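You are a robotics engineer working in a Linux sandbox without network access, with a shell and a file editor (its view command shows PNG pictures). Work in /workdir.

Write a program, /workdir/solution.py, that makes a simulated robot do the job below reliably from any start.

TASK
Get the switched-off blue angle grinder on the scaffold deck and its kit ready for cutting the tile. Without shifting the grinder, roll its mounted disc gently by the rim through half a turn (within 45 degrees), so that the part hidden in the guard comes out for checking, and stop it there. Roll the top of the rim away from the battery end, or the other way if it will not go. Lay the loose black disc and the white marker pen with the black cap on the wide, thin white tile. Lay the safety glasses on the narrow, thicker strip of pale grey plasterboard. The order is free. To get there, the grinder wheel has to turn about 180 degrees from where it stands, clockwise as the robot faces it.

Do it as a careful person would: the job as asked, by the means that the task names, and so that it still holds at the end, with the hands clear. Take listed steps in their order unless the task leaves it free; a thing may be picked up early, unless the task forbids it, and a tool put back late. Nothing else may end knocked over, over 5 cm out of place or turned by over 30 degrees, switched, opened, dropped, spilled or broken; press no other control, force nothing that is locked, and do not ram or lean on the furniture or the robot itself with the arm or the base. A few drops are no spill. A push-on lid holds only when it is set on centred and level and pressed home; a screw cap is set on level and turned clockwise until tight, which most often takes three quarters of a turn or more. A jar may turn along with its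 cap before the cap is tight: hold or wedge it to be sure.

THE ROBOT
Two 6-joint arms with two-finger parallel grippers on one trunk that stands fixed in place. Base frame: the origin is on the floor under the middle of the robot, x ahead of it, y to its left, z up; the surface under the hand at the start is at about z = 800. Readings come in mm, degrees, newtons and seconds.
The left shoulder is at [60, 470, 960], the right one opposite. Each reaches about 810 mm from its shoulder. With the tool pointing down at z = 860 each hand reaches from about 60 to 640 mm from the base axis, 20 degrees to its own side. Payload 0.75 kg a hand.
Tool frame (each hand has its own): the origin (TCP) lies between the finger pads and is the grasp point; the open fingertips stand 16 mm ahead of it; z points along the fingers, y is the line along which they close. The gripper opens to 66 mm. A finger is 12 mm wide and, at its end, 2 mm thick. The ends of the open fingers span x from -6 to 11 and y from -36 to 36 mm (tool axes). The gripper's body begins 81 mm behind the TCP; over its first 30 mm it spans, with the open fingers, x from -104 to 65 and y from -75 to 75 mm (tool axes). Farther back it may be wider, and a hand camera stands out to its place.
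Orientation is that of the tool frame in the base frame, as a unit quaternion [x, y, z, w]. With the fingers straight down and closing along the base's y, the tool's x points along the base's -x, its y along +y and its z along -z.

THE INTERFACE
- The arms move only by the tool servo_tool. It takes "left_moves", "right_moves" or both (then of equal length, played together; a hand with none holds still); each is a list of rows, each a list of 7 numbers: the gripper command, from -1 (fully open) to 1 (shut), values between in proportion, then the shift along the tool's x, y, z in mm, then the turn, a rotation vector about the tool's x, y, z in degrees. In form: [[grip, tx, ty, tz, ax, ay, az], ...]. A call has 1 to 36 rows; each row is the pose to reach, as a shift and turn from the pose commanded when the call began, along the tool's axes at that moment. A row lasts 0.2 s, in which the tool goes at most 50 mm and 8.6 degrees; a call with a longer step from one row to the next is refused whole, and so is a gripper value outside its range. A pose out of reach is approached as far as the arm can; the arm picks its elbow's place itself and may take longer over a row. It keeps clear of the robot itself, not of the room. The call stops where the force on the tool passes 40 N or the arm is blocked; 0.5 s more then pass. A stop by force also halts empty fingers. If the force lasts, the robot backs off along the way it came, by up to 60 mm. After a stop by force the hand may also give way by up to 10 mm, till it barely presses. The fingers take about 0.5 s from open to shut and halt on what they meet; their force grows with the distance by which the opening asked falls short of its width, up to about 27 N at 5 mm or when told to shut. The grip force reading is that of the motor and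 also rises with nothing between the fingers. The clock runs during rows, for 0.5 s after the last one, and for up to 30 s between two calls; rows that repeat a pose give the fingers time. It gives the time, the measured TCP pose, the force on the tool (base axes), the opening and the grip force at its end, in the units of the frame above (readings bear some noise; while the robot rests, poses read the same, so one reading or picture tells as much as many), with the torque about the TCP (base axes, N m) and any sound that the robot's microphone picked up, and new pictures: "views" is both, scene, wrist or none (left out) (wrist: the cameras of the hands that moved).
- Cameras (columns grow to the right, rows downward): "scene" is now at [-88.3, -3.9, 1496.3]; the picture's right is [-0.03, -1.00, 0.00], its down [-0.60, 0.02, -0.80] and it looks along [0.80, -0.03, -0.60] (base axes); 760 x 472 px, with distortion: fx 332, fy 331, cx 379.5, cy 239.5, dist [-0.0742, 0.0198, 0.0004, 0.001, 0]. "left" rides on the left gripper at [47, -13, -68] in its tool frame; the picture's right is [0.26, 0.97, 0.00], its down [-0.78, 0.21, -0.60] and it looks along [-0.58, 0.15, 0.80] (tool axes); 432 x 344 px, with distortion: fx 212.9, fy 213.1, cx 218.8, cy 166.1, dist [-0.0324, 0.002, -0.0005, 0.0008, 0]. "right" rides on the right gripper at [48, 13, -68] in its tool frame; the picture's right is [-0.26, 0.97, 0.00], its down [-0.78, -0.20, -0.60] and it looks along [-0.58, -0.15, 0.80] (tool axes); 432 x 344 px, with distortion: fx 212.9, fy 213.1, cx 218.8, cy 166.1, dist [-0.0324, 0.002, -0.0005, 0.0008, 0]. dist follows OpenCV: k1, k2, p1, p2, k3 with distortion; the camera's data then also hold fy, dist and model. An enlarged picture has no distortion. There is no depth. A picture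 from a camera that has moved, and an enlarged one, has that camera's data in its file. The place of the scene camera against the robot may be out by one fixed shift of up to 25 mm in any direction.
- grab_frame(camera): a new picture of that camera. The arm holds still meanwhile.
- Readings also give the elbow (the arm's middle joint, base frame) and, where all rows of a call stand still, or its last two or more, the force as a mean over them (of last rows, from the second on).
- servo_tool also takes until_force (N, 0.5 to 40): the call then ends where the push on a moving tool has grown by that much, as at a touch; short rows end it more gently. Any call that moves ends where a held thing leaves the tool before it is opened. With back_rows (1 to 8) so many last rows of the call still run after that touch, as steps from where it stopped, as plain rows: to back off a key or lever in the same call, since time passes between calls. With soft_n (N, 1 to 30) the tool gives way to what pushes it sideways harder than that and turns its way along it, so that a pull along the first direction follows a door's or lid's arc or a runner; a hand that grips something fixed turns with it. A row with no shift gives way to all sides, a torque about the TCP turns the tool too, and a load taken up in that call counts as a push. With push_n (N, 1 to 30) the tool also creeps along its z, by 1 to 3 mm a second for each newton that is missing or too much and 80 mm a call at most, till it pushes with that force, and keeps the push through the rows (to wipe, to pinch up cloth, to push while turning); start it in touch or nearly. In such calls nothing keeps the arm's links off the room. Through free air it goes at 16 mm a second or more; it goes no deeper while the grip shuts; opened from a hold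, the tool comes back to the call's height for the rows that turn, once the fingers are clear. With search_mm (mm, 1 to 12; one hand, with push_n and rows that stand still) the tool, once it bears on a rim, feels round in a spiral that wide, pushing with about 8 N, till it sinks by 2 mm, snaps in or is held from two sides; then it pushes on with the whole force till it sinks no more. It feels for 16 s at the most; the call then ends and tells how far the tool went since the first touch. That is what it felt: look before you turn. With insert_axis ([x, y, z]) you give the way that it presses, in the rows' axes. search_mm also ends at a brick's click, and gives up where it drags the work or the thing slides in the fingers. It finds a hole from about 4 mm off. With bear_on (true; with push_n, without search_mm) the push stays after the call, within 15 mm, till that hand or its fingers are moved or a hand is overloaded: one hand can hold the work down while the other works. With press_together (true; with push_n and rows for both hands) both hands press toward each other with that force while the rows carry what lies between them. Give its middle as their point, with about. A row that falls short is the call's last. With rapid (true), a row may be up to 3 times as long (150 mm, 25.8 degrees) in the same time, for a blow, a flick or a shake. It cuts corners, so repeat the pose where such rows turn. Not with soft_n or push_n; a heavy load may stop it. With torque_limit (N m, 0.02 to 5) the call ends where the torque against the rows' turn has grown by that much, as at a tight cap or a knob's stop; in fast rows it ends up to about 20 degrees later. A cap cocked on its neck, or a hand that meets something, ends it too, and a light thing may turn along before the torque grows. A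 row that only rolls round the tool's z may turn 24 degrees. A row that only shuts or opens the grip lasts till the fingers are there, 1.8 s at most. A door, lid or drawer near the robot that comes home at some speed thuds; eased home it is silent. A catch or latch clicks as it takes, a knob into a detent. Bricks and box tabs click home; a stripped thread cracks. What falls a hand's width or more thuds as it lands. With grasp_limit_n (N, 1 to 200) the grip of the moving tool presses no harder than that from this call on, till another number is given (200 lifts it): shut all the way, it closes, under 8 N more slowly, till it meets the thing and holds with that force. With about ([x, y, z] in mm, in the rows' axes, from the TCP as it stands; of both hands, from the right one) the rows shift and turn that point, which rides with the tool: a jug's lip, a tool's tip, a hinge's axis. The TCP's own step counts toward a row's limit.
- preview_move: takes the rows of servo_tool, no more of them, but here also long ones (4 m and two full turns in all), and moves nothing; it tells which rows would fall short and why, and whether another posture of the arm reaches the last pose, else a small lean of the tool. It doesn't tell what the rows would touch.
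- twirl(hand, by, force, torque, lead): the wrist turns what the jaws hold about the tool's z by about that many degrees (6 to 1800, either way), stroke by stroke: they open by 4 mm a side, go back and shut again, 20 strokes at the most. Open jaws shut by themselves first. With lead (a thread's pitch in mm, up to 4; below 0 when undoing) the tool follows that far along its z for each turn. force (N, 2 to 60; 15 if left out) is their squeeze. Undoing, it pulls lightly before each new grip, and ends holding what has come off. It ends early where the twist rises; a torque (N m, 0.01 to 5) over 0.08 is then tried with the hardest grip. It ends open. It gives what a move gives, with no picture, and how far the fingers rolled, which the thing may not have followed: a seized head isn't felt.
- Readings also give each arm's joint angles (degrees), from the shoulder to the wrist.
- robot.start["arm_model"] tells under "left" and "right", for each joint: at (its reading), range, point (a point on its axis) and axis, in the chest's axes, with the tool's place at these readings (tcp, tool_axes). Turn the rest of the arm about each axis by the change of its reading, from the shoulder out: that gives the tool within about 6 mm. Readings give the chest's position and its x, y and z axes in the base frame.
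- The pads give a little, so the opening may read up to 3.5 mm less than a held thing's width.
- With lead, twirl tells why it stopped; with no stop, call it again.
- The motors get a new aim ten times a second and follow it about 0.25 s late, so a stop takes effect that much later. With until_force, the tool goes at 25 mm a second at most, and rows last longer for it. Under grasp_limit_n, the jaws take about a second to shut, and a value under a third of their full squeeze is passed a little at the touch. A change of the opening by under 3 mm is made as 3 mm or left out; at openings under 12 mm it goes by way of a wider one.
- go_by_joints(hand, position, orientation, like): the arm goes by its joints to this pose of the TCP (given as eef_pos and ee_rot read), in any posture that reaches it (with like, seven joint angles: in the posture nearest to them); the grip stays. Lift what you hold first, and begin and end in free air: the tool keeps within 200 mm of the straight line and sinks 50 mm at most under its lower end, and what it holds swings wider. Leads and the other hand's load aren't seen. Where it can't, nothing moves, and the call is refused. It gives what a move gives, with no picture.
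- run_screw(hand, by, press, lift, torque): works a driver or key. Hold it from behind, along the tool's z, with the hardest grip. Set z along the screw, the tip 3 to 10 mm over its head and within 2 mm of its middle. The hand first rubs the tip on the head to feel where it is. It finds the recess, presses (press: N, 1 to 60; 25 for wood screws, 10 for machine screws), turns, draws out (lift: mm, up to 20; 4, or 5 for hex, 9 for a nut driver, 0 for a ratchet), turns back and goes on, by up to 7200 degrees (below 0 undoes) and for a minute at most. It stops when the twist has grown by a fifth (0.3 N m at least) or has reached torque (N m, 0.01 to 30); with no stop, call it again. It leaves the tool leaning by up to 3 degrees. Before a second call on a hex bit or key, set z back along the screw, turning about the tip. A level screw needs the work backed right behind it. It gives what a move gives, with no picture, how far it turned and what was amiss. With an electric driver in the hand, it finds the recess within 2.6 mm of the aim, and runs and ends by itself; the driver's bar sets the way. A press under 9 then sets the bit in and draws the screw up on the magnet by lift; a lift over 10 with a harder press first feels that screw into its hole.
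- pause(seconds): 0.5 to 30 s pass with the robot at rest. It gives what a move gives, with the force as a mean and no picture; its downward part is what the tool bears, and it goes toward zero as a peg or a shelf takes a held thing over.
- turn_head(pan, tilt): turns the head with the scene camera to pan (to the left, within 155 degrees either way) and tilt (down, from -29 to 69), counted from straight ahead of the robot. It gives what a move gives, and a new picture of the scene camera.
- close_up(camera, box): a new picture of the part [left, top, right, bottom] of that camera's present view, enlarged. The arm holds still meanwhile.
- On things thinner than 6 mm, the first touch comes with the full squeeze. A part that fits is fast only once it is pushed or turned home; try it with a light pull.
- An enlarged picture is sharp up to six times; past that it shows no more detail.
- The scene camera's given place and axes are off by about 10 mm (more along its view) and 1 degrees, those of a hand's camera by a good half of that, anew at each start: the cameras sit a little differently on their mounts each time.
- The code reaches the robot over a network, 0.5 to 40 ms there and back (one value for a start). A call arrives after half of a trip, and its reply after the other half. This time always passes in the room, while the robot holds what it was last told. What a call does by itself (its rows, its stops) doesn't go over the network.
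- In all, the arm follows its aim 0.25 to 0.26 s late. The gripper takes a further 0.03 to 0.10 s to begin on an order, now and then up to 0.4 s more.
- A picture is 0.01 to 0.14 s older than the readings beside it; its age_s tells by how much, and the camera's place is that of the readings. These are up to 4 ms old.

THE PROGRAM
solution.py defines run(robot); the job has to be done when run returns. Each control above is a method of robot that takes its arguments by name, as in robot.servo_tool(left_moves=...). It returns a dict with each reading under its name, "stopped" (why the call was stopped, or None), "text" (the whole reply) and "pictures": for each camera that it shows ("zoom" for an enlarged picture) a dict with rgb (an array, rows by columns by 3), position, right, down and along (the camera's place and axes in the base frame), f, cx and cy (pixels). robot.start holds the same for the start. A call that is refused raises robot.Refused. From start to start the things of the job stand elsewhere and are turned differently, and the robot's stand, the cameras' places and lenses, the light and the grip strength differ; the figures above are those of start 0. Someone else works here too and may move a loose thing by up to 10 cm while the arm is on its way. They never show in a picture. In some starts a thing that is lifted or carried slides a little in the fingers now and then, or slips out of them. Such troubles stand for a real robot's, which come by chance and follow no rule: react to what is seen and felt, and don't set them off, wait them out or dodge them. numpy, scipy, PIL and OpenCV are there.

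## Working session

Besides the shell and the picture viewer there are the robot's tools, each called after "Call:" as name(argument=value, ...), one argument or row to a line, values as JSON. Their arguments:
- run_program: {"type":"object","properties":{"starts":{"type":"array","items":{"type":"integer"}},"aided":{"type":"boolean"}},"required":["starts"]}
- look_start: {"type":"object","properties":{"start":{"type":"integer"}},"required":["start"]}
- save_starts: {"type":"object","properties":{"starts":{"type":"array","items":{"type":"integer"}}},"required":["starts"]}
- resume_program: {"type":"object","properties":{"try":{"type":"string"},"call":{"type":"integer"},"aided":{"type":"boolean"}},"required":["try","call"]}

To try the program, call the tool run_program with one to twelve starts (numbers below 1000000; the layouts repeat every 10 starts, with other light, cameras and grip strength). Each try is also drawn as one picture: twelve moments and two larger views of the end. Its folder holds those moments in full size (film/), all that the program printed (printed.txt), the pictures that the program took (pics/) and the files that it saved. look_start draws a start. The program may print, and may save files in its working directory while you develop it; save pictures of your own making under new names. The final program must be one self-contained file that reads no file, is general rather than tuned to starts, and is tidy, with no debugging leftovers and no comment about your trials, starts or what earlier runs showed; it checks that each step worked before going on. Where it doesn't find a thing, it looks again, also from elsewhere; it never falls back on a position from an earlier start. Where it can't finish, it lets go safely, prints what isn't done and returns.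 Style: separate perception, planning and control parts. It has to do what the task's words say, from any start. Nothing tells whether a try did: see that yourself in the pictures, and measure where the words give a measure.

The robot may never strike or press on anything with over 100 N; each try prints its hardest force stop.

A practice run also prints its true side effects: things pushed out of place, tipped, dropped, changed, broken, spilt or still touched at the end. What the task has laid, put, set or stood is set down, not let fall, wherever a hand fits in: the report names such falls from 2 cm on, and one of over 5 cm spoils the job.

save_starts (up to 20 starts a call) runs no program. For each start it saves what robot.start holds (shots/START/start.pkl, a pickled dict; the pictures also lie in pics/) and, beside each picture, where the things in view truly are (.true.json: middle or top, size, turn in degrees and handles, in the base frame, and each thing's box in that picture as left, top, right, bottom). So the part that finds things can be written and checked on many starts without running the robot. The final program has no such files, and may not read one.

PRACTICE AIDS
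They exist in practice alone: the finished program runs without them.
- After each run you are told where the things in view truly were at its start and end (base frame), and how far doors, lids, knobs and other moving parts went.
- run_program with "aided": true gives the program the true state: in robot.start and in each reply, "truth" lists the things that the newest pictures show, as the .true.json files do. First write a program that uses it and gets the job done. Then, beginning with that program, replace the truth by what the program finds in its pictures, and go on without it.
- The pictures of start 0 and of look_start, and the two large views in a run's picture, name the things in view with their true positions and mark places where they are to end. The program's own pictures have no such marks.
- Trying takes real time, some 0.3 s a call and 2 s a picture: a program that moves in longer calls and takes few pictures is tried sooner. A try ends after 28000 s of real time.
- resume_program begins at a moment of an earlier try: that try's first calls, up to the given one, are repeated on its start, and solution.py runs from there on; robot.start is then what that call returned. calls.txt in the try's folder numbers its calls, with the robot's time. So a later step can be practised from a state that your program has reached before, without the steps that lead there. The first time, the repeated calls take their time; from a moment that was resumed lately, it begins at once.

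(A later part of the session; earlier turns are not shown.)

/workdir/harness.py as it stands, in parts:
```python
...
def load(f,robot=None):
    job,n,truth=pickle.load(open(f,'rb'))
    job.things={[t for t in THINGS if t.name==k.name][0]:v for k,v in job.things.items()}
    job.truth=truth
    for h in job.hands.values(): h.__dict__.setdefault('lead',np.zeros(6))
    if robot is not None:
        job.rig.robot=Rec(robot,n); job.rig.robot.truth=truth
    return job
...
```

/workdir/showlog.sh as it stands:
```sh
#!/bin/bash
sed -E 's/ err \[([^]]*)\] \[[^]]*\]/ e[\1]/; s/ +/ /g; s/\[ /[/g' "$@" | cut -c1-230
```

View /workdir/runs/014_start0/film.png

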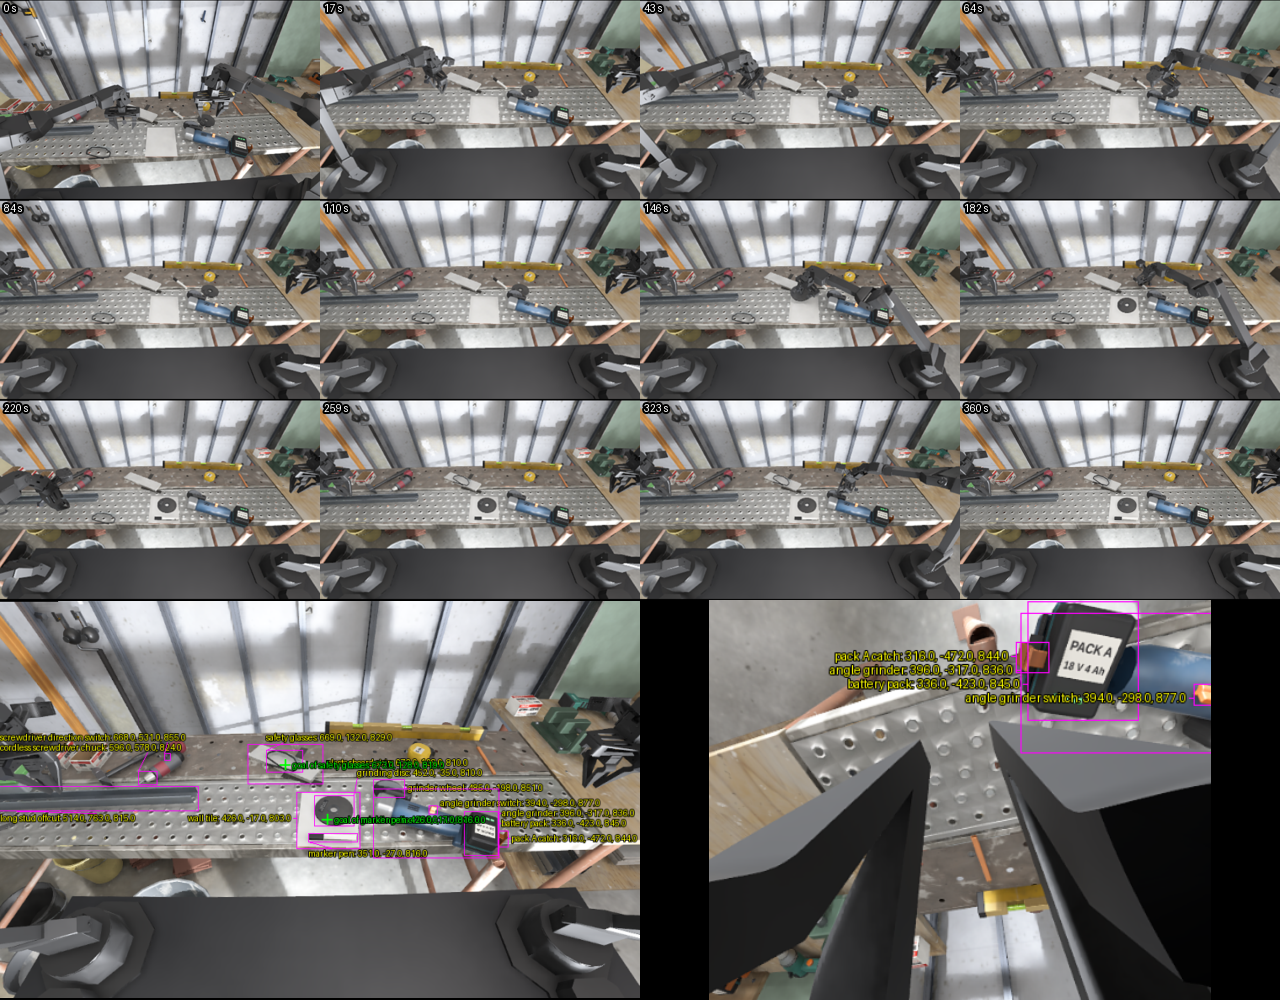

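```bash
cd /workdir && ./showlog.sh runs/014_start0/log.txt | awk '/search wall|search tile/{f=1} f' | head -230
```

```text
 search tile ['0.96', '0.76', '0.62']
 fit tile sss [429.2 -15.8 800. ] 88 -> [422.7 -15.8 807. ] 87.2 sup 1.00 n441
 fit tile sss [397.4 -13.9 800. ] 88 -> [391.8 -14.3 805.2] 87.4 sup 0.57 n431
 fit tile sss [369.5 -13.9 800. ] 88 -> [368.2 -13.1 805. ] 87.2 sup 0.43 n426
 search plasterboard strip ['0.91', '0.63', '0.62']
 fit plasterboard strip sss [686.5 130.9 800. ] 60 -> [675.4 129.9 810.2] 58.2 sup 0.99 n414
 fit plasterboard strip sss [367.6 -65.2 800. ] 88 -> [366.1 -63. 800. ] 87.4 sup 0.55 n413
 fit plasterboard strip sss [458.7 -65.2 800. ] 176 -> [463.3 -65.5 800.1] 177.1 sup 0.37 n441
 search grinder ['0.77', '0.75', '0.73']
 fit grinder sss [480.4 -199. 800. ] -28 -> [489. -198.7 800. ] -22.8 sup 1.00 n76
 fit grinder sss [302.7 -408.3 800. ] 164 -> [296.5 -406.1 800. ] 169.9 sup 0.52 n29
 fit grinder sss [308.2 -378.6 800. ] 172 -> [306.6 -385.3 800. ] 176.5 sup 0.38 n29
 search loose disc ['0.97', '0.79', '0.72']
 fit loose disc sss [578.9 -330.4 800. ] 0 -> [579.3 -329.9 800.3] -0.4 sup 0.78 n186
 fit loose disc sss [363.9 -455.8 800. ] 0 -> [365.3 -456.4 800. ] -1.7 sup 0.30 n93
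 fit loose disc sss [385.8 -481.7 800. ] 0 -> [382.4 -479. 800. ] 0.3 sup 0.37 n93
 search marker pen ['0.92', '0.83', '0.82']
 fit marker pen sss [661.5 -132. 800. ] 36 -> [659.2 -133.1 800. ] 35.9 sup 0.81 n184
 fit marker pen sss [610.2 156. 800. ] -92 -> [598.8 148.7 811.3] -89.0 sup 0.33 n184
 fit marker pen sss [551.1 -252.3 800. ] -112 -> [551.5 -247.9 800. ] -109.1 sup 0.51 n184
 search safety glasses ['0.95', '0.74', '0.71']
 fit safety glasses sss [366.4 329.3 800. ] -8 -> [366.6 330.3 800.1] -7.8 sup 0.56 n162
 fit safety glasses sss [546.6 497.8 800. ] -176 -> [546.6 497.8 800. ] -176.0 sup 0.00 n0
 fit safety glasses sss [362.5 -440.4 800. ] -124 -> [363.4 -440.9 800. ] -125.6 sup 0.29 n100
===== survey t=84 cpu 6.8
tile [422.7 -15.8 807. ] 87.2 true [426.0, -17.0, 803.0] 87.0 d [-3.3 1.2]
plasterboard strip [675.4 129.9 810.2] 58.2 true [673.0, 128.0, 810.0] -122.0 d [2.4 1.9]
grinder [489. -198.7 800. ] -22.8 true [485.0, -198.0, 851.0] None d [4. -0.7]
loose disc [579.3 -329.9 800.3] -0.4 true [572.0, -327.0, 803.0] 30.0 d [7.3 -2.9]
marker pen [659.2 -133.1 800. ] 35.9 true [646.0, -134.0, 809.0] 36.0 d [13.2 0.9]
safety glasses [366.6 330.3 800.1] -7.8 true [366.0, 325.0, 813.0] 83.0 d [0.6 5.3]
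 undone ['loose disc', 'marker pen', 'safety glasses', 'grinder']
saved s0 at call 49
-- see_to loose disc
-- pick right loose disc
 #50 r n9 tip [475.6 -432.6 979.9] e[1.6 -1. -1.5] F [-16. -2. -4.] w 66.1 0.0 slack 121 
 #51 r n8 tip [587.2 -361.7 868.6] e[-0.6 0.6 -1.9] F [4. 0. 5.] w 66.1 0.1 slack 48 
 #52 r n2 tip [587.6 -363.3 855.2] e[-0.1 -1. -0.4] F [3. 2. 6.] w 66.1 0.0 slack 51 
 fit loose disc r [579.3 -329.9 800.3] 0 -> [573.9 -329.3 800.2] 0.8 sup 0.84 n44
 #54 r n2 tip [582. -362.5 834.5] e[-1. -1. -3.9] F [17. 4. 0.] w 66.1 0.0 slack 60 
 fit loose disc r [573.9 -329.3 800.2] 1 -> [566.6 -327.3 800. ] -1.7 sup 0.22 n37
 SETBACK in pick : the loose disc is not where it was
 SETBACK in see_to : the loose disc is not where it was
-- let_go
 #56 r n3 tip [581.6 -362.7 833.6] F [15. 2. -1.] w 66.1 0.0 slack 60 
 #57 r n2 tip [581.5 -362.7 839.6] e[-0.1 -0.1 -0.1] F [-0. -0. -8.] w 66.1 0.2 slack 58 
 #58 r n5 tip [581.3 -362.1 855.5] e[-0.4 0.5 -0.2] F [-1. -0. -8.] w 66.1 0.1 slack 56 
 #59 r n4 tip [581.1 -362.6 888.6] e[-0.6 -0.2 -0. ] F [-1. 0. -8.] w 66.1 0.0 slack 49 
 #60 r n16 tip [291.8 -540.7 1063.6] e[-4.2 -0.7 -0.4] F [11. -4. 4.] w 66.1 0.1 slack 205 
 search tile ['0.96', '0.76', '0.62']
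 fit tile sss [423.6 -15.5 807. ] 88 -> [422.5 -15.8 807.2] 87.2 sup 1.00 n441
 fit tile sss [392.2 -15.5 807. ] 88 -> [390.8 -14.2 806.9] 87.3 sup 0.55 n430
 fit tile sss [364.6 -13.6 807. ] 88 -> [367.5 -13.1 806.8] 87.2 sup 0.43 n425
 search plasterboard strip ['0.91', '0.63', '0.62']
 fit plasterboard strip sss [674.5 129. 810.2] 60 -> [673.1 129.7 812. ] 57.9 sup 0.99 n413
 fit plasterboard strip sss [360.5 -64. 810.2] 88 -> [359.4 -64. 810.3] 87.4 sup 0.55 n411
 fit plasterboard strip sss [450.2 -64. 810.2] 176 -> [445.2 -63.3 810.2] 177.1 sup 0.37 n441
 search grinder ['0.75', '0.72', '0.72']
 fit grinder sss [302.7 -408.3 800. ] 164 -> [296.5 -405.8 800. ] 169.6 sup 0.52 n29
 fit grinder sss [304.5 -343.4 800. ] 164 -> [303.5 -337.5 800. ] 156.1 sup 0.32 n28
 fit grinder sss [308.2 -380.5 800. ] 172 -> [303.9 -388.4 800. ] -178.1 sup 0.27 n30
 fit grinder sss [489. -198.7 800. ] -23 -> [492.6 -199.9 800. ] -16.8 sup 0.69 n78
 search loose disc ['0.83', '0.80', '0.72']
 fit loose disc sss [588.7 -266.6 800.2] 0 -> [590.6 -267. 800.1] 0.0 sup 0.63 n186
 fit loose disc sss [363.8 -455.7 800.2] 0 -> [364.6 -455.7 800. ] -3.9 sup 0.29 n93
 fit loose disc sss [385.7 -481.6 800.2] 0 -> [381.9 -478.7 800. ] 0.2 sup 0.34 n93
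 search marker pen ['0.92', '0.83', '0.81']
 fit marker pen sss [661.5 -132. 800. ] 36 -> [659.1 -133.2 800. ] 35.8 sup 0.80 n184
 fit marker pen sss [610.3 156. 800. ] -92 -> [608.6 153.8 800. ] -101.8 sup 0.34 n184
 fit marker pen sss [359.8 -260.2 800. ] -80 -> [358.4 -259.5 800. ] -75.8 sup 0.42 n184
 search safety glasses ['0.95', '0.74', '0.72']
 fit safety glasses sss [366.4 329.3 800.1] -8 -> [366.6 330.3 800.1] -7.8 sup 0.56 n162
 fit safety glasses sss [546.5 503.6 800.1] -176 -> [546.6 503.6 800. ] -176.0 sup 0.00 n0
 fit safety glasses sss [364.4 -440.4 800.1] -124 -> [363.4 -441. 800. ] -125.7 sup 0.31 n100
===== survey t=110 cpu 6.7
tile [422.5 -15.8 807.2] 87.2 true [426.0, -17.0, 803.0] 87.0 d [-3.5 1.2]
plasterboard strip [673.1 129.7 812. ] 57.9 true [673.0, 128.0, 810.0] -122.0 d [0.1 1.7]
grinder [492.6 -199.9 800. ] -16.8 true [485.0, -198.0, 851.0] None d [7.6 -1.9]
loose disc [590.6 -267. 800.1] 0.0 true [583.0, -264.0, 803.0] 24.0 d [7.6 -3. ]
marker pen [659.1 -133.2 800. ] 35.8 true [646.0, -134.0, 809.0] 36.0 d [13.1 0.8]
safety glasses [366.6 330.3 800.1] -7.8 true [366.0, 325.0, 813.0] 83.0 d [0.6 5.3]
 undone ['loose disc', 'marker pen', 'safety glasses', 'grinder']
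saved s1 at call 63
-- see_to loose disc
-- pick right loose disc
 #64 r n9 tip [461. -403. 982.1] e[-1.5 0.4 -5.8] F [-13. -2. -4.] w 66.1 0.1 slack 132 
 #65 r n9 tip [594.2 -300.2 870.7] e[3.5 0.3 0.3] F [4. 0. 5.] w 66.1 0.0 slack 25 
 #66 r n2 tip [589.6 -299.6 852.7] e[-1.1 0.9 -2.7] F [30. 9. -2.] w 66.1 0.0 slack 34 
 fit loose disc r [590.6 -267. 800.1] 0 -> [584.5 -265.9 801.4] -0.8 sup 0.87 n46
 #68 r n2 tip [584. -299. 840.3] e[-0. 0.4 0.7] F [28. 9. -2.] w 66.1 0.1 slack 41 
 fit loose disc r [584.5 -265.9 801.4] -1 -> [585.1 -266.2 800.2] -2.3 sup 0.76 n46
 #70 r n4 tip [583.8 -299.9 822.7] e[-0. -0.2 -1.8] F [4. 2. 5.] w 61.9 0.1 slack 45 
 #71 r n2 tip [582.9 -300. 817.1] e[-0.9 -0.3 -1.4] F [2. 0. 5.] w 61.9 0.1 slack 48 
 #72 r n2 tip [585.9 -299.3 813.4] e[2.1 0.4 0.9] F [-24. -8. 1.] w 61.9 0.0 slack 44 
 #73 r n3 tip [582.5 -299.9 804.1] e[-1.3 -0.2 -1.4] F [6. 3. 5.] w 61.9 0.0 slack 48 
 #74 r n2 tip [583.2 -299.6 802.5] e[-0.5 0.1 4.1] F [-16. -5. 6.] w 61.7 0.1 slack 48 
 #75 r n2 tip [584.6 -299. 802.6] e[0.8 0.7 5.2] F [-22. -8. 9.] w 53.5 0.1 slack 48 
 #76 r n3 tip [587.3 -298.1 802.6] F [-24. -8. 8.] w 48.1 27.1 slack 47 
-- carry right loose disc
 #77 r n2 tip [584. -299.1 837.8] e[-3.3 -1. -1.5] F [-1. 1. -9.] w 48.1 27.1 slack 44 
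 #78 r n5 tip [617.2 -249. 843.5] e[-3.3 -1.7 -0.4] F [-27. -10. -1.] w 48.1 26.6 slack 19 
 #79 r n5 tip [626.4 -172.6 849.3] e[3.7 0.8 0.5] F [-6. -3. -5.] w 48.1 26.8 slack 12 
 #80 r n5 tip [626.6 -100.3 836.7] e[1.7 -1.4 -15.3] F [6. 3. 3.] w 48.1 27.2 slack 13 
 #81 r n4 tip [599.2 -58.4 852.4] e[0.8 -0.2 0.8] F [24. 18. -5.] w 48.1 27.0 slack 17 
 #82 r n4 tip [544.4 -37.5 848.4] e[0.9 -0.6 1.5] F [-1. -1. -9.] w 48.1 27.1 slack 16 
 #83 r n4 tip [490.6 -15.6 843.2] e[1.6 0.1 -0.1] F [-22. -23. -2.] w 48.1 26.5 slack 16 
 #84 r n4 tip [428.2 -57.1 839. ] e[-0.5 -0.3 0.1] F [19. 20. -5.] w 48.1 27.0 slack 47 
-- set_down right loose disc
 #85 r n3 tip [429.2 -56.9 834.6] e[0.4 -0.1 3.7] F [3. 3. 4.] w 48.1 26.5 slack 47 
 #86 r n3 tip [428.1 -56.1 822. ] e[-0.7 0.7 -0.8] F [2. 2. 4.] w 48.1 27.3 slack 48 
 #87 r n2 tip [428.3 -55.8 815.7] e[-0.4 1. -0.1] F [2. 4. 5.] w 48.1 26.7 slack 48 
 #88 r n3 tip [428.1 -56.2 815.6] F [-3. -3. 0.] w 62.1 0.1 slack 48 
 #89 r n2 tip [431. -57.2 822.4] e[2.9 -1. 0.7] F [-0. 0. -8.] w 62.1 0.0 slack 46 
 #90 r n4 tip [428.3 -55.2 840.2] e[0.4 1. 2.5] F [1. 0. -8.] w 62.1 0.1 slack 46 
 #91 r n4 tip [427.1 -56. 870.9] e[-0.6 0. 0.3] F [1. 1. -8.] w 62.1 0.0 slack 39 
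 #92 r n11 tip [365.4 -271.5 992.2] e[-3.1 -0.5 2. ] F [11. 9. 1.] w 62.1 0.0 slack 166 
 #93 r n11 tip [295.5 -542.1 1063.7] e[-0.5 -2.1 -0.3] F [1. 0. -7.] w 62.1 0.1 slack 199 
 search tile ['0.76', '0.62', '0.55']
 fit tile sss [421.5 -17.5 807.2] 88 -> [421.3 -16. 806.9] 87.1 sup 1.00 n441
 fit tile sss [390.1 -15.5 807.2] 88 -> [390.4 -14.5 805.9] 87.3 sup 0.60 n430
 fit tile sss [484.5 165.4 807.2] 0 -> [486.4 167.2 807.3] -0.1 sup 0.53 n392
 search plasterboard strip ['0.91', '0.61', '0.61']
 fit plasterboard strip sss [670.5 130.6 812. ] 60 -> [670.4 129.3 811.9] 57.9 sup 0.98 n413
 fit plasterboard strip sss [353.5 37.3 812. ] 88 -> [354.3 39.5 812. ] 90.5 sup 0.54 n412
 fit plasterboard strip sss [357.4 -63.8 812. ] 88 -> [357.1 -64.6 812.1] 87.3 sup 0.61 n411
 search grinder ['0.77', '0.75', '0.72']
 fit grinder sss [478.7 -197.2 800. ] -28 -> [487. -198.5 800. ] -22.9 sup 1.00 n76
 fit grinder sss [302.8 -408.3 800. ] 164 -> [297.2 -407.4 800. ] 169.8 sup 0.52 n29
 fit grinder sss [306.5 -378.7 800. ] 172 -> [311.6 -378.8 800. ] 163.4 sup 0.25 n28
 search loose disc ['0.94', '0.81', '0.71']
 fit loose disc sss [448.3 -32.8 813.4] 0 -> [448.2 -34. 813.8] 13.3 sup 1.00 n240
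 fit loose disc sss [352.7 -446.2 813.4] 0 -> [364.5 -456.8 800. ] -2.2 sup 0.30 n93
 fit loose disc sss [374.2 -469.6 813.4] 0 -> [381.7 -478.7 800. ] 1.9 sup 0.35 n93
 search marker pen ['0.92', '0.82', '0.81']
 fit marker pen sss [657.6 -132. 800. ] 36 -> [652.7 -135.3 800. ] 36.0 sup 0.84 n184
 fit marker pen sss [608.3 156. 800. ] -92 -> [605.9 153.2 800. ] -101.5 sup 0.35 n184
 fit marker pen sss [357.8 -258.2 800. ] -80 -> [357.7 -259. 800. ] -77.3 sup 0.42 n184
 search safety glasses ['0.96', '0.74', '0.72']
 fit safety glasses sss [364.4 327.3 800.1] -8 -> [365.5 329.2 800.1] -7.9 sup 0.59 n162
 fit safety glasses sss [544.6 503.6 800.1] -176 -> [544.7 503.6 800. ] -176.0 sup 0.00 n0
 fit safety glasses sss [362.5 -440.4 800.1] -124 -> [362.2 -440.5 800. ] -125.6 sup 0.31 n100
===== survey t=162 cpu 7.3
tile [421.3 -16. 806.9] 87.1 true [426.0, -17.0, 803.0] 87.0 d [-4.7 1. ]
plasterboard strip [670.4 129.3 811.9] 57.9 true [673.0, 128.0, 810.0] -122.0 d [-2.6 1.3]
grinder [487. -198.5 800. ] -22.9 true [485.0, -198.0, 851.0] None d [2. -0.5]
loose disc [448.2 -34. 813.8] 13.3 true [452.0, -35.0, 810.0] -24.0 d [-3.8 1. ]
marker pen [652.7 -135.3 800. ] 36.0 true [646.0, -134.0, 809.0] 36.0 d [6.7 -1.3]
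safety glasses [365.5 329.2 800.1] -7.9 true [366.0, 325.0, 813.0] 83.0 d [-0.5 4.2]
 undone ['marker pen', 'safety glasses', 'grinder']
saved s2 at call 96
-- see_to marker pen
-- pick right marker pen
 #97 r n11 tip [477.8 -323.6 980.8] e[-2.9 -2.7 -5.9] F [-13. -4. -3.] w 66.1 0.1 slack 144 
 #98 r n10 tip [616.1 -164.7 864.6] e[5.3 1.1 -2. ] F [4. 1. 6.] w 66.1 0.2 slack 47 
 #99 r n2 tip [615.9 -163.9 852. ] e[-0. -1.8 -1. ] F [2. 1. 6.] w 66.1 0.0 slack 49 
 fit marker pen r [652.7 -135.3 800. ] 36 -> [653.6 -131.8 800.2] 36.4 sup 0.70 n92
 #101 r n2 tip [622.6 -155.7 839.2] e[-0.2 -1.2 1.5] F [-20. -11. 1.] w 66.1 0.2 slack 44 
 fit marker pen r [653.6 -131.8 800.2] 36 -> [656.6 -129.9 800.1] 36.5 sup 0.68 n92
 #103 r n6 tip [639.6 -141.9 826.7] e[0.9 1.2 -0.5] F [-26. -14. 0.] w 38.0 0.0 slack 22 
 #104 r n2 tip [638.4 -143.3 818.1] e[-0.4 -0.2 -3.1] F [30. 16. -4.] w 38.0 0.2 slack 25 
 #105 r n1 tip [638.9 -143.4 816.7] e[0.2 -0.2 1.5] F [22. 12. -2.] w 38.0 0.0 slack 25 
 #106 r n3 tip [638.9 -142.1 807.6] e[0.1 1.1 -0.6] F [-2. -1. 5.] w 38.0 0.0 slack 25 
 #107 r n2 tip [639.8 -142.9 806.4] e[1. 0.2 5.2] F [12. 6. 13.] w 38.2 0.4 slack 26 
 #108 r n2 tip [638.8 -140.4 806.3] e[0.1 2.7 6.1] F [-21. -10. 11.] w 24.5 0.6 slack 26 
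 #109 r n3 tip [639.9 -140.7 806.6] F [2. 1. 13.] w 16.6 27.1 slack 26 
-- carry right marker pen
 #110 r n2 tip [640.5 -141.4 841.4] e[0.6 -0.7 -1.7] F [-2. -1. -8.] w 16.6 26.8 slack 23 
 #111 r n5 tip [615.9 -100.1 843.2] e[-0.8 0.3 0.2] F [-25. -15. -0.] w 16.6 26.9 slack 17 
 #112 r n5 tip [568.8 -58.7 843.7] e[-0.6 -2. -1.1] F [26. 20. -3.] w 16.6 27.2 slack 25 
 #113 r n5 tip [514.1 -40.7 847.5] e[2.1 0.4 1.9] F [21. 18. -3.] w 16.6 27.1 slack 51 
 #114 r n5 tip [449.3 -37.6 846.4] e[-0.2 1.9 1.1] F [15. 15. -4.] w 16.6 26.6 slack 90 
 #115 r n5 tip [384.6 -46.7 846. ] e[0.7 -0.5 2.1] F [13. 14. -4.] w 16.6 26.4 slack 137 
 #116 r n4 tip [349.4 -35.9 843.1] e[-0.8 -1.1 0.5] F [12. 14. -5.] w 16.6 26.5 slack 150 
-- set_down right marker pen
 #117 r n3 tip [350.6 -34.1 835.7] e[0.4 0.6 1.7] F [-2. -0. 5.] w 16.6 27.6 slack 151 
 #118 r n3 tip [349.3 -35.4 824.3] e[-0.9 -0.7 -1.7] F [-4. -4. 3.] w 16.6 26.9 slack 152 
 #119 r n2 tip [348.9 -36.3 816.8] e[-1.3 -1.6 -2.2] F [-6. -6. 5.] w 16.6 26.9 slack 152 
 #120 r n3 tip [348.1 -36. 817.1] F [3. 5. 1.] w 31.7 0.1 slack 152 
 #121 r n2 tip [350.8 -37. 825.1] e[2.7 0.7 2.3] F [7. 9. -8.] w 31.7 0.0 slack 152 
 #122 r n4 tip [348.6 -42.8 837.4] e[0.7 -0.6 -0.8] F [9. 11. -6.] w 31.7 0.0 slack 153 
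 #123 r n4 tip [348.3 -50.2 871.5] e[0.7 1.3 1.7] F [10. 13. -4.] w 31.7 0.0 slack 154 
 #124 r n12 tip [324.1 -282. 1002.1] e[1.4 1.1 6.9] F [12. 7. 2.] w 31.7 0.1 slack 217 
 #125 r n11 tip [295.5 -542.8 1061.3] e[-0.5 -2.8 -2.7] F [-9. 4. -8.] w 31.7 0.1 slack 200 
 search tile ['0.68', '0.56', '0.56']
 fit tile sss [421.8 -17.5 806.9] 88 -> [421.5 -16. 806.7] 87.1 sup 1.00 n441
 fit tile sss [469. -17.5 806.9] 88 -> [463.3 -18.1 806.4] 87.1 sup 0.70 n451
 fit tile sss [484.8 165.5 806.9] 0 -> [486.5 167.3 807.1] -0.2 sup 0.50 n392
 search plasterboard strip ['0.91', '0.54', '0.53']
 fit plasterboard strip sss [670.5 130.6 811.9] 60 -> [670.5 129.3 811.8] 57.9 sup 0.98 n413
 fit plasterboard strip sss [631.7 -168.9 811.9] 92 -> [633.9 -172.4 811.9] 90.3 sup 0.49 n392
 fit plasterboard strip sss [631.7 -145.5 811.9] 92 -> [634.2 -142.6 811.9] 90.0 sup 0.47 n407
 search grinder ['0.77', '0.75', '0.72']
 fit grinder sss [478.7 -197.2 800. ] -28 -> [487. -198.5 800. ] -22.9 sup 1.00 n76
 fit grinder sss [302.8 -408.3 800. ] 164 -> [296.5 -407. 800. ] 170.1 sup 0.52 n29
 fit grinder sss [282.5 -397.2 800. ] 168 -> [282.5 -397.9 800. ] 177.5 sup 0.34 n29
 search loose disc ['0.93', '0.81', '0.71']
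 fit loose disc sss [448. -32.8 813.8] 0 -> [448.3 -34. 813.6] -0.3 sup 1.00 n241
 fit loose disc sss [352.5 -446. 813.8] 0 -> [363.9 -455.8 800. ] -6.8 sup 0.30 n93
 fit loose disc sss [373.9 -469.3 813.8] 0 -> [381.7 -478.7 800. ] 1.8 sup 0.34 n93
 search marker pen ['0.94', '0.82', '0.81']
 fit marker pen sss [349. -24.9 810.1] 88 -> [346.1 -21.6 813.8] 86.5 sup 0.85 n248
 fit marker pen sss [597.6 153.8 810.1] -92 -> [597.8 148.5 812.1] -98.1 sup 0.40 n184
 fit marker pen sss [351. -254.1 810.1] -80 -> [357.5 -259.6 800. ] -76.6 sup 0.47 n184
 search safety glasses ['0.96', '0.73', '0.71']
 fit safety glasses sss [364.4 327.3 800.1] -8 -> [365.5 329.5 800.1] -7.8 sup 0.57 n162
 fit safety glasses sss [544.6 503.6 800.1] -176 -> [544.7 503.6 800. ] -176.0 sup 0.00 n0
 fit safety glasses sss [362.5 -440.4 800.1] -124 -> [362.1 -440.4 800. ] -125.6 sup 0.30 n100
===== survey t=210 cpu 7.3
tile [421.5 -16. 806.7] 87.1 true [426.0, -17.0, 803.0] 87.0 d [-4.5 1. ]
plasterboard strip [670.5 129.3 811.8] 57.9 true [673.0, 128.0, 810.0] -122.0 d [-2.5 1.3]
grinder [487. -198.5 800. ] -22.9 true [485.0, -198.0, 851.0] None d [2. -0.5]
loose disc [448.3 -34. 813.6] -0.3 true [452.0, -35.0, 810.0] -24.0 d [-3.7 1. ]
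marker pen [346.1 -21.6 813.8] 86.5 true [351.0, -27.0, 816.0] 87.0 d [-4.9 5.4]
safety glasses [365.5 329.5 800.1] -7.8 true [366.0, 325.0, 813.0] 83.0 d [-0.5 4.5]
 undone ['safety glasses', 'grinder']
saved s3 at call 128
-- see_to safety glasses
-- pick left safety glasses
 #129 l n13 tip [322. 433.6 998.5] e[-3.3 0.2 -5. ] F [12. -1. 6.] w 66.1 0.0 slack 298 
 #130 l n13 tip [350.4 341.4 869.5] e[1.6 1.7 0.5] F [-0. -2. 5.] w 66.1 0.0 slack 395 
 #131 l n2 tip [357.9 341.2 856.1] e[-0.5 1.8 -1.4] F [-11. 6. 4.] w 66.1 0.2 slack 391 
 fit safety glasses l [365.5 329.5 800.1] -8 -> [362.9 327. 800.1] -7.3 sup 0.82 n68
 #133 l n2 tip [366.9 335.9 844.3] e[0.4 -0.8 -0.3] F [-9. 6. 5.] w 66.1 0.0 slack 383 
 fit safety glasses l [362.9 327. 800.1] -7 -> [361.8 327.3 800.4] -6.6 sup 0.80 n61
 #135 l n3 tip [372.9 336.7 835.2] e[-0.2 -0.2 -0.4] F [-9. 5. 6.] w 24.3 0.1 slack 381 
 #136 l n2 tip [377.7 337. 831.7] e[0.7 0. 0.7] F [-10. 5. 4.] w 24.3 0.2 slack 378 
 #137 l n2 tip [379.9 336.5 826.2] e[-1. -0.4 -0.2] F [-10. 4. 5.] w 24.3 0.1 slack 376 
 #138 l n3 tip [386.1 336.9 820.2] e[0.2 0. -0.1] F [-8. 6. 6.] w 24.3 0.0 slack 371 
 #139 l n2 tip [390.8 337. 816.4] e[1. 0.2 0.7] F [-10. 5. 6.] w 24.3 0.1 slack 368 
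 #140 l n3 tip [392.3 336.1 816.4] F [-6. 3. 4.] w 5.0 14.4 slack 368 
```

```bash
cd /workdir && ./showlog.sh runs/014_start0/log.txt | awk '/#140 /{f=1} f' | grep -v "^ search\| sss " | cut -c1-170 | head -70; cat > t19.py <<'EOF'
from harness import *
import sys
j=load(sys.argv[1]); c=j.rig.calibration
H=c.holes; n=np.bincount(np.concatenate([s.holes for s in c.sightings]),minlength=len(H))
nh=np.bincount(np.concatenate([s.holes for s in c.sightings if s.view.camera!='scene']),minlength=len(H))
o=np.lexsort((H[:,1],np.round(H[:,0]/25)))
last=None
for k in o:
    if n[k]<2 or abs(H[k,1])>420: continue
    r=round(H[k,0]/25)
    if r!=last: print(); last=r
    print('(%.0f %.0f %.1f|%d)'%(*H[k,:2],H[k,2]-800,nh[k]),end=' ')
print(); 
for n_ in ('scene','left','right'): print(n_,c.values[c.slots[n_]].round(1))
EOF
python3 t19.py runs/014_start0/s3.pkl
```

```text
 #140 l n3 tip [392.3 336.1 816.4] F [-6. 3. 4.] w 5.0 14.4 slack 368 
-- carry left safety glasses
 #141 l n2 tip [391. 338.3 850.6] e[-1.3 2.2 -1.9] F [0. -1. -8.] w 5.0 13.9 slack 364 
 #142 l n5 tip [420.9 315.1 853.8] e[-1.3 -0.6 1.4] F [-10. 4. 2.] w 5.0 14.2 slack 330 
 #143 l n5 tip [471.8 282.2 851.2] e[-0.3 0.6 -1.4] F [-11. 6. 4.] w 5.0 14.3 slack 273 
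 #144 l n5 tip [521. 246.5 850.8] e[-1. -1. -2.] F [-12. 8. 2.] w 5.0 13.8 slack 217 
 #145 l n5 tip [571.2 214.4 851.3] e[-0.6 1. -1.6] F [-13. 8. 3.] w 5.0 14.4 slack 162 
 #146 l n5 tip [622.8 178.6 851.1] e[1.1 -0.8 -1.8] F [-17. 10. 1.] w 5.0 13.5 slack 104 
 #147 l n4 tip [661.5 152.2 852.5] e[-0. 0.1 -0.4] F [-21. 12. 0.] w 5.0 13.1 slack 59 
 #148 l n4 tip [692.9 131.2 852.6] e[1.4 -0.4 -0.7] F [-30. 16. 0.] w 5.0 14.2 slack 23 
-- set_down left safety glasses
 #149 l n1 tip [691.9 131.5 848.4] e[0.4 -0.1 -5.8] F [23. -13. -6.] w 5.0 14.0 slack 25 
 #150 l n1 tip [690.5 130.7 847.1] e[-1. -0.9 0.9] F [32. -18. -5.] w 5.0 14.1 slack 27 
 #151 l n2 tip [691.9 131.5 842.5] e[0.5 -0.1 3.2] F [-19. 10. 4.] w 5.0 13.7 slack 26 
 #152 l n3 tip [692.8 131. 843. ] F [-20. 11. 2.] w 19.1 0.1 slack 27 
 #153 l n2 tip [688.2 132.6 846.5] e[-2.2 0.3 -1.8] F [32. -15. -4.] w 19.1 0.1 slack 29 
 #154 l n5 tip [683.6 135.5 861.5] e[-0.1 0. -1. ] F [25. -15. -6.] w 19.1 0.1 slack 34 
 #155 l n4 tip [669.8 143.5 893.2] e[-0.2 1.2 1.5] F [27. -13. -2.] w 19.1 0.2 slack 47 
 #156 l n15 tip [488.3 336.3 1010.7] e[-1.1 0.5 6.6] F [16. -5. 2.] w 19.1 0.0 slack 160 
 #157 l n15 tip [294.2 541.8 1066.6] e[-1.8 1.8 2.6] F [10. 2. 1.] w 19.1 0.1 slack 199 
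===== survey t=259 cpu 7.2
tile [421.9 -15.4 803.3] 87.3 true [426.0, -17.0, 803.0] 87.0 d [-4.1 1.6]
plasterboard strip [666.2 131.8 811.4] 58.9 true [673.0, 128.0, 810.0] -122.0 d [-6.8 3.8]
grinder [484.6 -196.5 800. ] -23.1 true [485.0, -198.0, 851.0] None d [-0.4 1.5]
loose disc [448.7 -33.3 810.1] 9.0 true [452.0, -35.0, 810.0] -24.0 d [-3.3 1.7]
marker pen [347. -21.2 810.3] 86.7 true [351.0, -27.0, 816.0] 87.0 d [-4. 5.8]
safety glasses [657.6 132.1 823.8] -35.9 true [669.0, 132.0, 829.0] 54.0 d [-11.4 0.1]
 undone ['grinder']
saved s4 at call 160
-- see_to grinder
-- study_wheel right
 #161 r n16 tip [456.9 -186.5 923.4] e[-1. -1.3 -6.6] F [-15. -11. -4.] w 65.5 0.1 slack 82 
 #163 r n10 tip [457.6 -206.3 932.9] e[-0.1 1.1 2.9] F [17. 12. 0.] w 65.5 0.0 slack 88 
 #165 r n10 tip [474.1 -221.8 932.1] e[0.9 1.4 2.1] F [1. 0. 4.] w 65.5 0.1 slack 87 
 fit grinder rrr [484.6 -196.5 800. ] -23 -> [484.9 -196.3 799.3] -22.3 sup 0.98 n90
-- stroke right 38.0
 #167 r n4 tip [492.2 -178.8 920.6] e[0.1 -0.3 1.2] F [-22. -17. -5.] w 65.5 0.1 slack 23 
 #168 r n3 tip [491.9 -180. 907.9] e[0.4 0.1 -1.7] F [25. 18. 3.] w 22.0 0.2 slack 27 
 #169 r n2 tip [490.5 -180.2 903.7] e[-0.6 1. 0.1] F [19. 15. -1.] w 22.0 0.1 slack 30 
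 #170 r n2 tip [491.4 -182. 898.5] e[0.7 0.1 0.7] F [24. 19. 2.] w 22.0 0.0 slack 31 
 #171 r n3 tip [490. -185.2 889.9] e[-0.2 -1.8 0. ] F [24. 17. 0.] w 22.0 0.0 slack 38 
 #172 r n2 tip [489.3 -183.4 883.1] e[-0.5 1. -0.8] F [-2. -2. 4.] w 22.0 0.0 slack 38 
 #173 r n3 tip [490. -183.4 881.4] F [7. 5. 6.] w 5.9 8.3 slack 38 
 #174 r n16 tip [480. -204.1 882.9] e[-1.7 -0.3 -0.4] F [17. 10. -6.] w 6.1 9.1 slack 166 
 #175 r n3 tip [480.6 -204.1 887.3] F [15. 7. -2.] w 22.1 0.0 slack 166 
 #176 r n6 tip [475.7 -216.3 912.9] e[0.2 1. -0.8] F [14. 6. -4.] w 22.1 0.2 slack 168 
 gone 39.4 rolled 39.4 truth {'centre': [485.0, -198.0, 851.0], 'moves': 'turns', 'axis': [0.92, -0.4, 0.0], 'pivot': [485.0, -198.0, 851.0], 'now': 41.5, 'shut_open': [0
-- stroke right 38.0
 #177 r n7 tip [492.5 -179.8 915.5] e[0.4 -1.2 -3.9] F [-22. -16. -4.] w 22.1 0.0 slack 24 
 #178 r n2 tip [491.7 -180.4 909.4] e[0.2 -0.2 -0.2] F [26. 18. 2.] w 22.1 0.1 slack 27 
 #179 r n2 tip [490.7 -180.3 902.9] e[-0.4 0.8 -0.8] F [25. 18. 1.] w 22.1 0.0 slack 31 
 #180 r n2 tip [491.2 -181.6 901.1] e[0.5 0.4 3.4] F [18. 13. 3.] w 22.1 0.1 slack 32 
 #181 r n3 tip [490.2 -182.9 890.3] e[0. 0.5 0.4] F [18. 13. 3.] w 22.1 0.1 slack 36 
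 #182 r n2 tip [489. -184.8 884.7] e[-0.7 -0.5 0.8] F [21. 14. 1.] w 22.1 0.1 slack 37 
 #183 r n3 tip [488.6 -185.8 883.2] F [-3. -1. -1.] w 5.9 8.3 slack 38 
 #184 r n16 tip [480.8 -204.6 884. ] e[0.8 2.1 0.9] F [16. 8. -3.] w 6.1 8.8 slack 164 
 #185 r n3 tip [481.3 -205.3 885.5] F [15. 7. -3.] w 22.1 0.0 slack 165 
 #186 r n6 tip [474.9 -218.3 909.8] e[-1.4 0.4 -2.1] F [12. 6. -5.] w 22.1 0.1 slack 168 
 gone 34.5 rolled 73.9 truth {'centre': [485.0, -198.0, 851.0], 'moves': 'turns', 'axis': [0.92, -0.4, 0.0], 'pivot': [485.0, -198.0, 851.0], 'now': 78.8, 'shut_open': [0
-- stroke right 38.0
 #187 r n7 tip [491.5 -178. 916.8] e[-0.7 0.6 -2.6] F [-21. -16. -4.] w 22.1 0.1 slack 25 
 #188 r n2 tip [493.2 -180.1 911.7] e[1.7 0. 2.1] F [14. 10. 4.] w 22.1 0.1 slack 26 
 #189 r n3 tip [491. -181.9 897.1] e[-0.1 -0.8 -6.5] F [25. 18. 1.] w 22.1 0.0 slack 30 
 #190 r n1 tip [490.5 -181.7 897.3] e[-0.2 0.4 -0.4] F [24. 18. 1.] w 22.1 0.0 slack 33 
 #191 r n2 tip [489.2 -183.1 890.5] e[-0.9 0.2 0.6] F [26. 18. -0.] w 22.1 0.1 slack 36 
 #192 r n2 tip [489.4 -184.4 884.7] e[-0.4 -0.1 0.7] F [22. 17. 0.] w 22.1 0.1 slack 38 
 #193 r n3 tip [489.9 -184.5 884.7] F [23. 16. 1.] w 5.9 8.7 slack 38 
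 #194 r n16 tip [480.6 -205.1 886. ] e[-0.2 1.4 0.8] F [16. 9. -3.] w 6.1 8.6 slack 167 
 #195 r n3 tip [481.4 -206.6 887. ] F [9. 3. -6.] w 22.1 0.1 slack 168 
 #196 r n6 tip [475.8 -219.6 915.3] e[-0.3 0.4 2. ] F [15. 7. -3.] w 22.1 0.1 slack 170 

(367 -278 3.1|0) (369 -228 -0.3|2) (368 -177 1.8|3) (368 -126 1.4|5) (369 80 3.1|2) (370 129 2.8|4) (368 179 0.9|5) (369 231 0.9|2) (367 280 3.1|0) (368 331 2.1|2) (368 382 2.4|3) 
(412 -190 51.6|2) 
(417 -398 5.6|2) (417 -192 3.1|2) (417 -146 4.3|4) (418 108 2.9|3) (418 159 3.6|5) (417 210 1.0|5) (417 261 1.4|4) (416 310 3.1|3) (417 362 1.9|3) (416 412 2.9|3) 
(463 -379 2.8|3) (466 -329 3.3|4) (465 -277 5.3|2) (466 -126 3.3|5) (466 78 3.8|6) (466 129 3.8|7) (466 180 5.3|6) (465 230 1.4|4) (464 280 3.2|3) (464 331 3.3|4) (464 382 3.1|3) 
(512 -400 2.9|3) (512 -299 3.1|3) (512 361 4.0|4) (510 409 8.3|4) 
(513 -350 1.6|4) (513 -147 3.3|2) (515 108 4.2|7) (514 159 4.8|6) (515 210 3.2|2) (515 261 0.4|2) (513 311 2.8|3) 
(558 -380 3.1|2) (559 -330 3.2|2) (561 -228 3.0|2) (561 -126 2.9|4) (561 -75 3.0|3) (562 -24 3.1|3) (561 27 4.0|4) (561 77 3.1|5) (561 128 3.1|4) (561 179 3.2|5) (561 230 3.3|2) (562 281 3.0|1) (561 331 4.3|3) (561 382 4.2|3) 
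(563 -177 1.1|3) 
(662 -387 3.0|2) 
(663 -273 1.1|5) (665 -39 -0.2|3) (665 194 0.4|2) (663 311 2.6|3) 
(740 -202 3.1|0) (742 -86 1.0|2) (741 31 1.9|3) (741 381 3.1|1) 
(810 -179 3.1|0) 
(817 -272 3.1|0) (818 -156 3.1|0) (818 -39 3.1|0) (818 78 3.1|0) (818 194 3.1|0) (818 311 3.1|0) 
scene [ -0.4   0.4   1.1 -12.    2.9  26. ]
left [ 0.   0.4  0.2  0.3 -2.9 -4.4  0.3 -0.1 -0.7 -2.1  1.2  1.6  0.3  0.1  0.2 -0.2 -0.   0.1]
right [-0.5 -0.2 -0.   2.1 -0.1 15.7  0.1  0.2 -0.  -0.9  0.3  2.1 -0.4 -0.2 -0.  -0.2 -0.   0.1]
```

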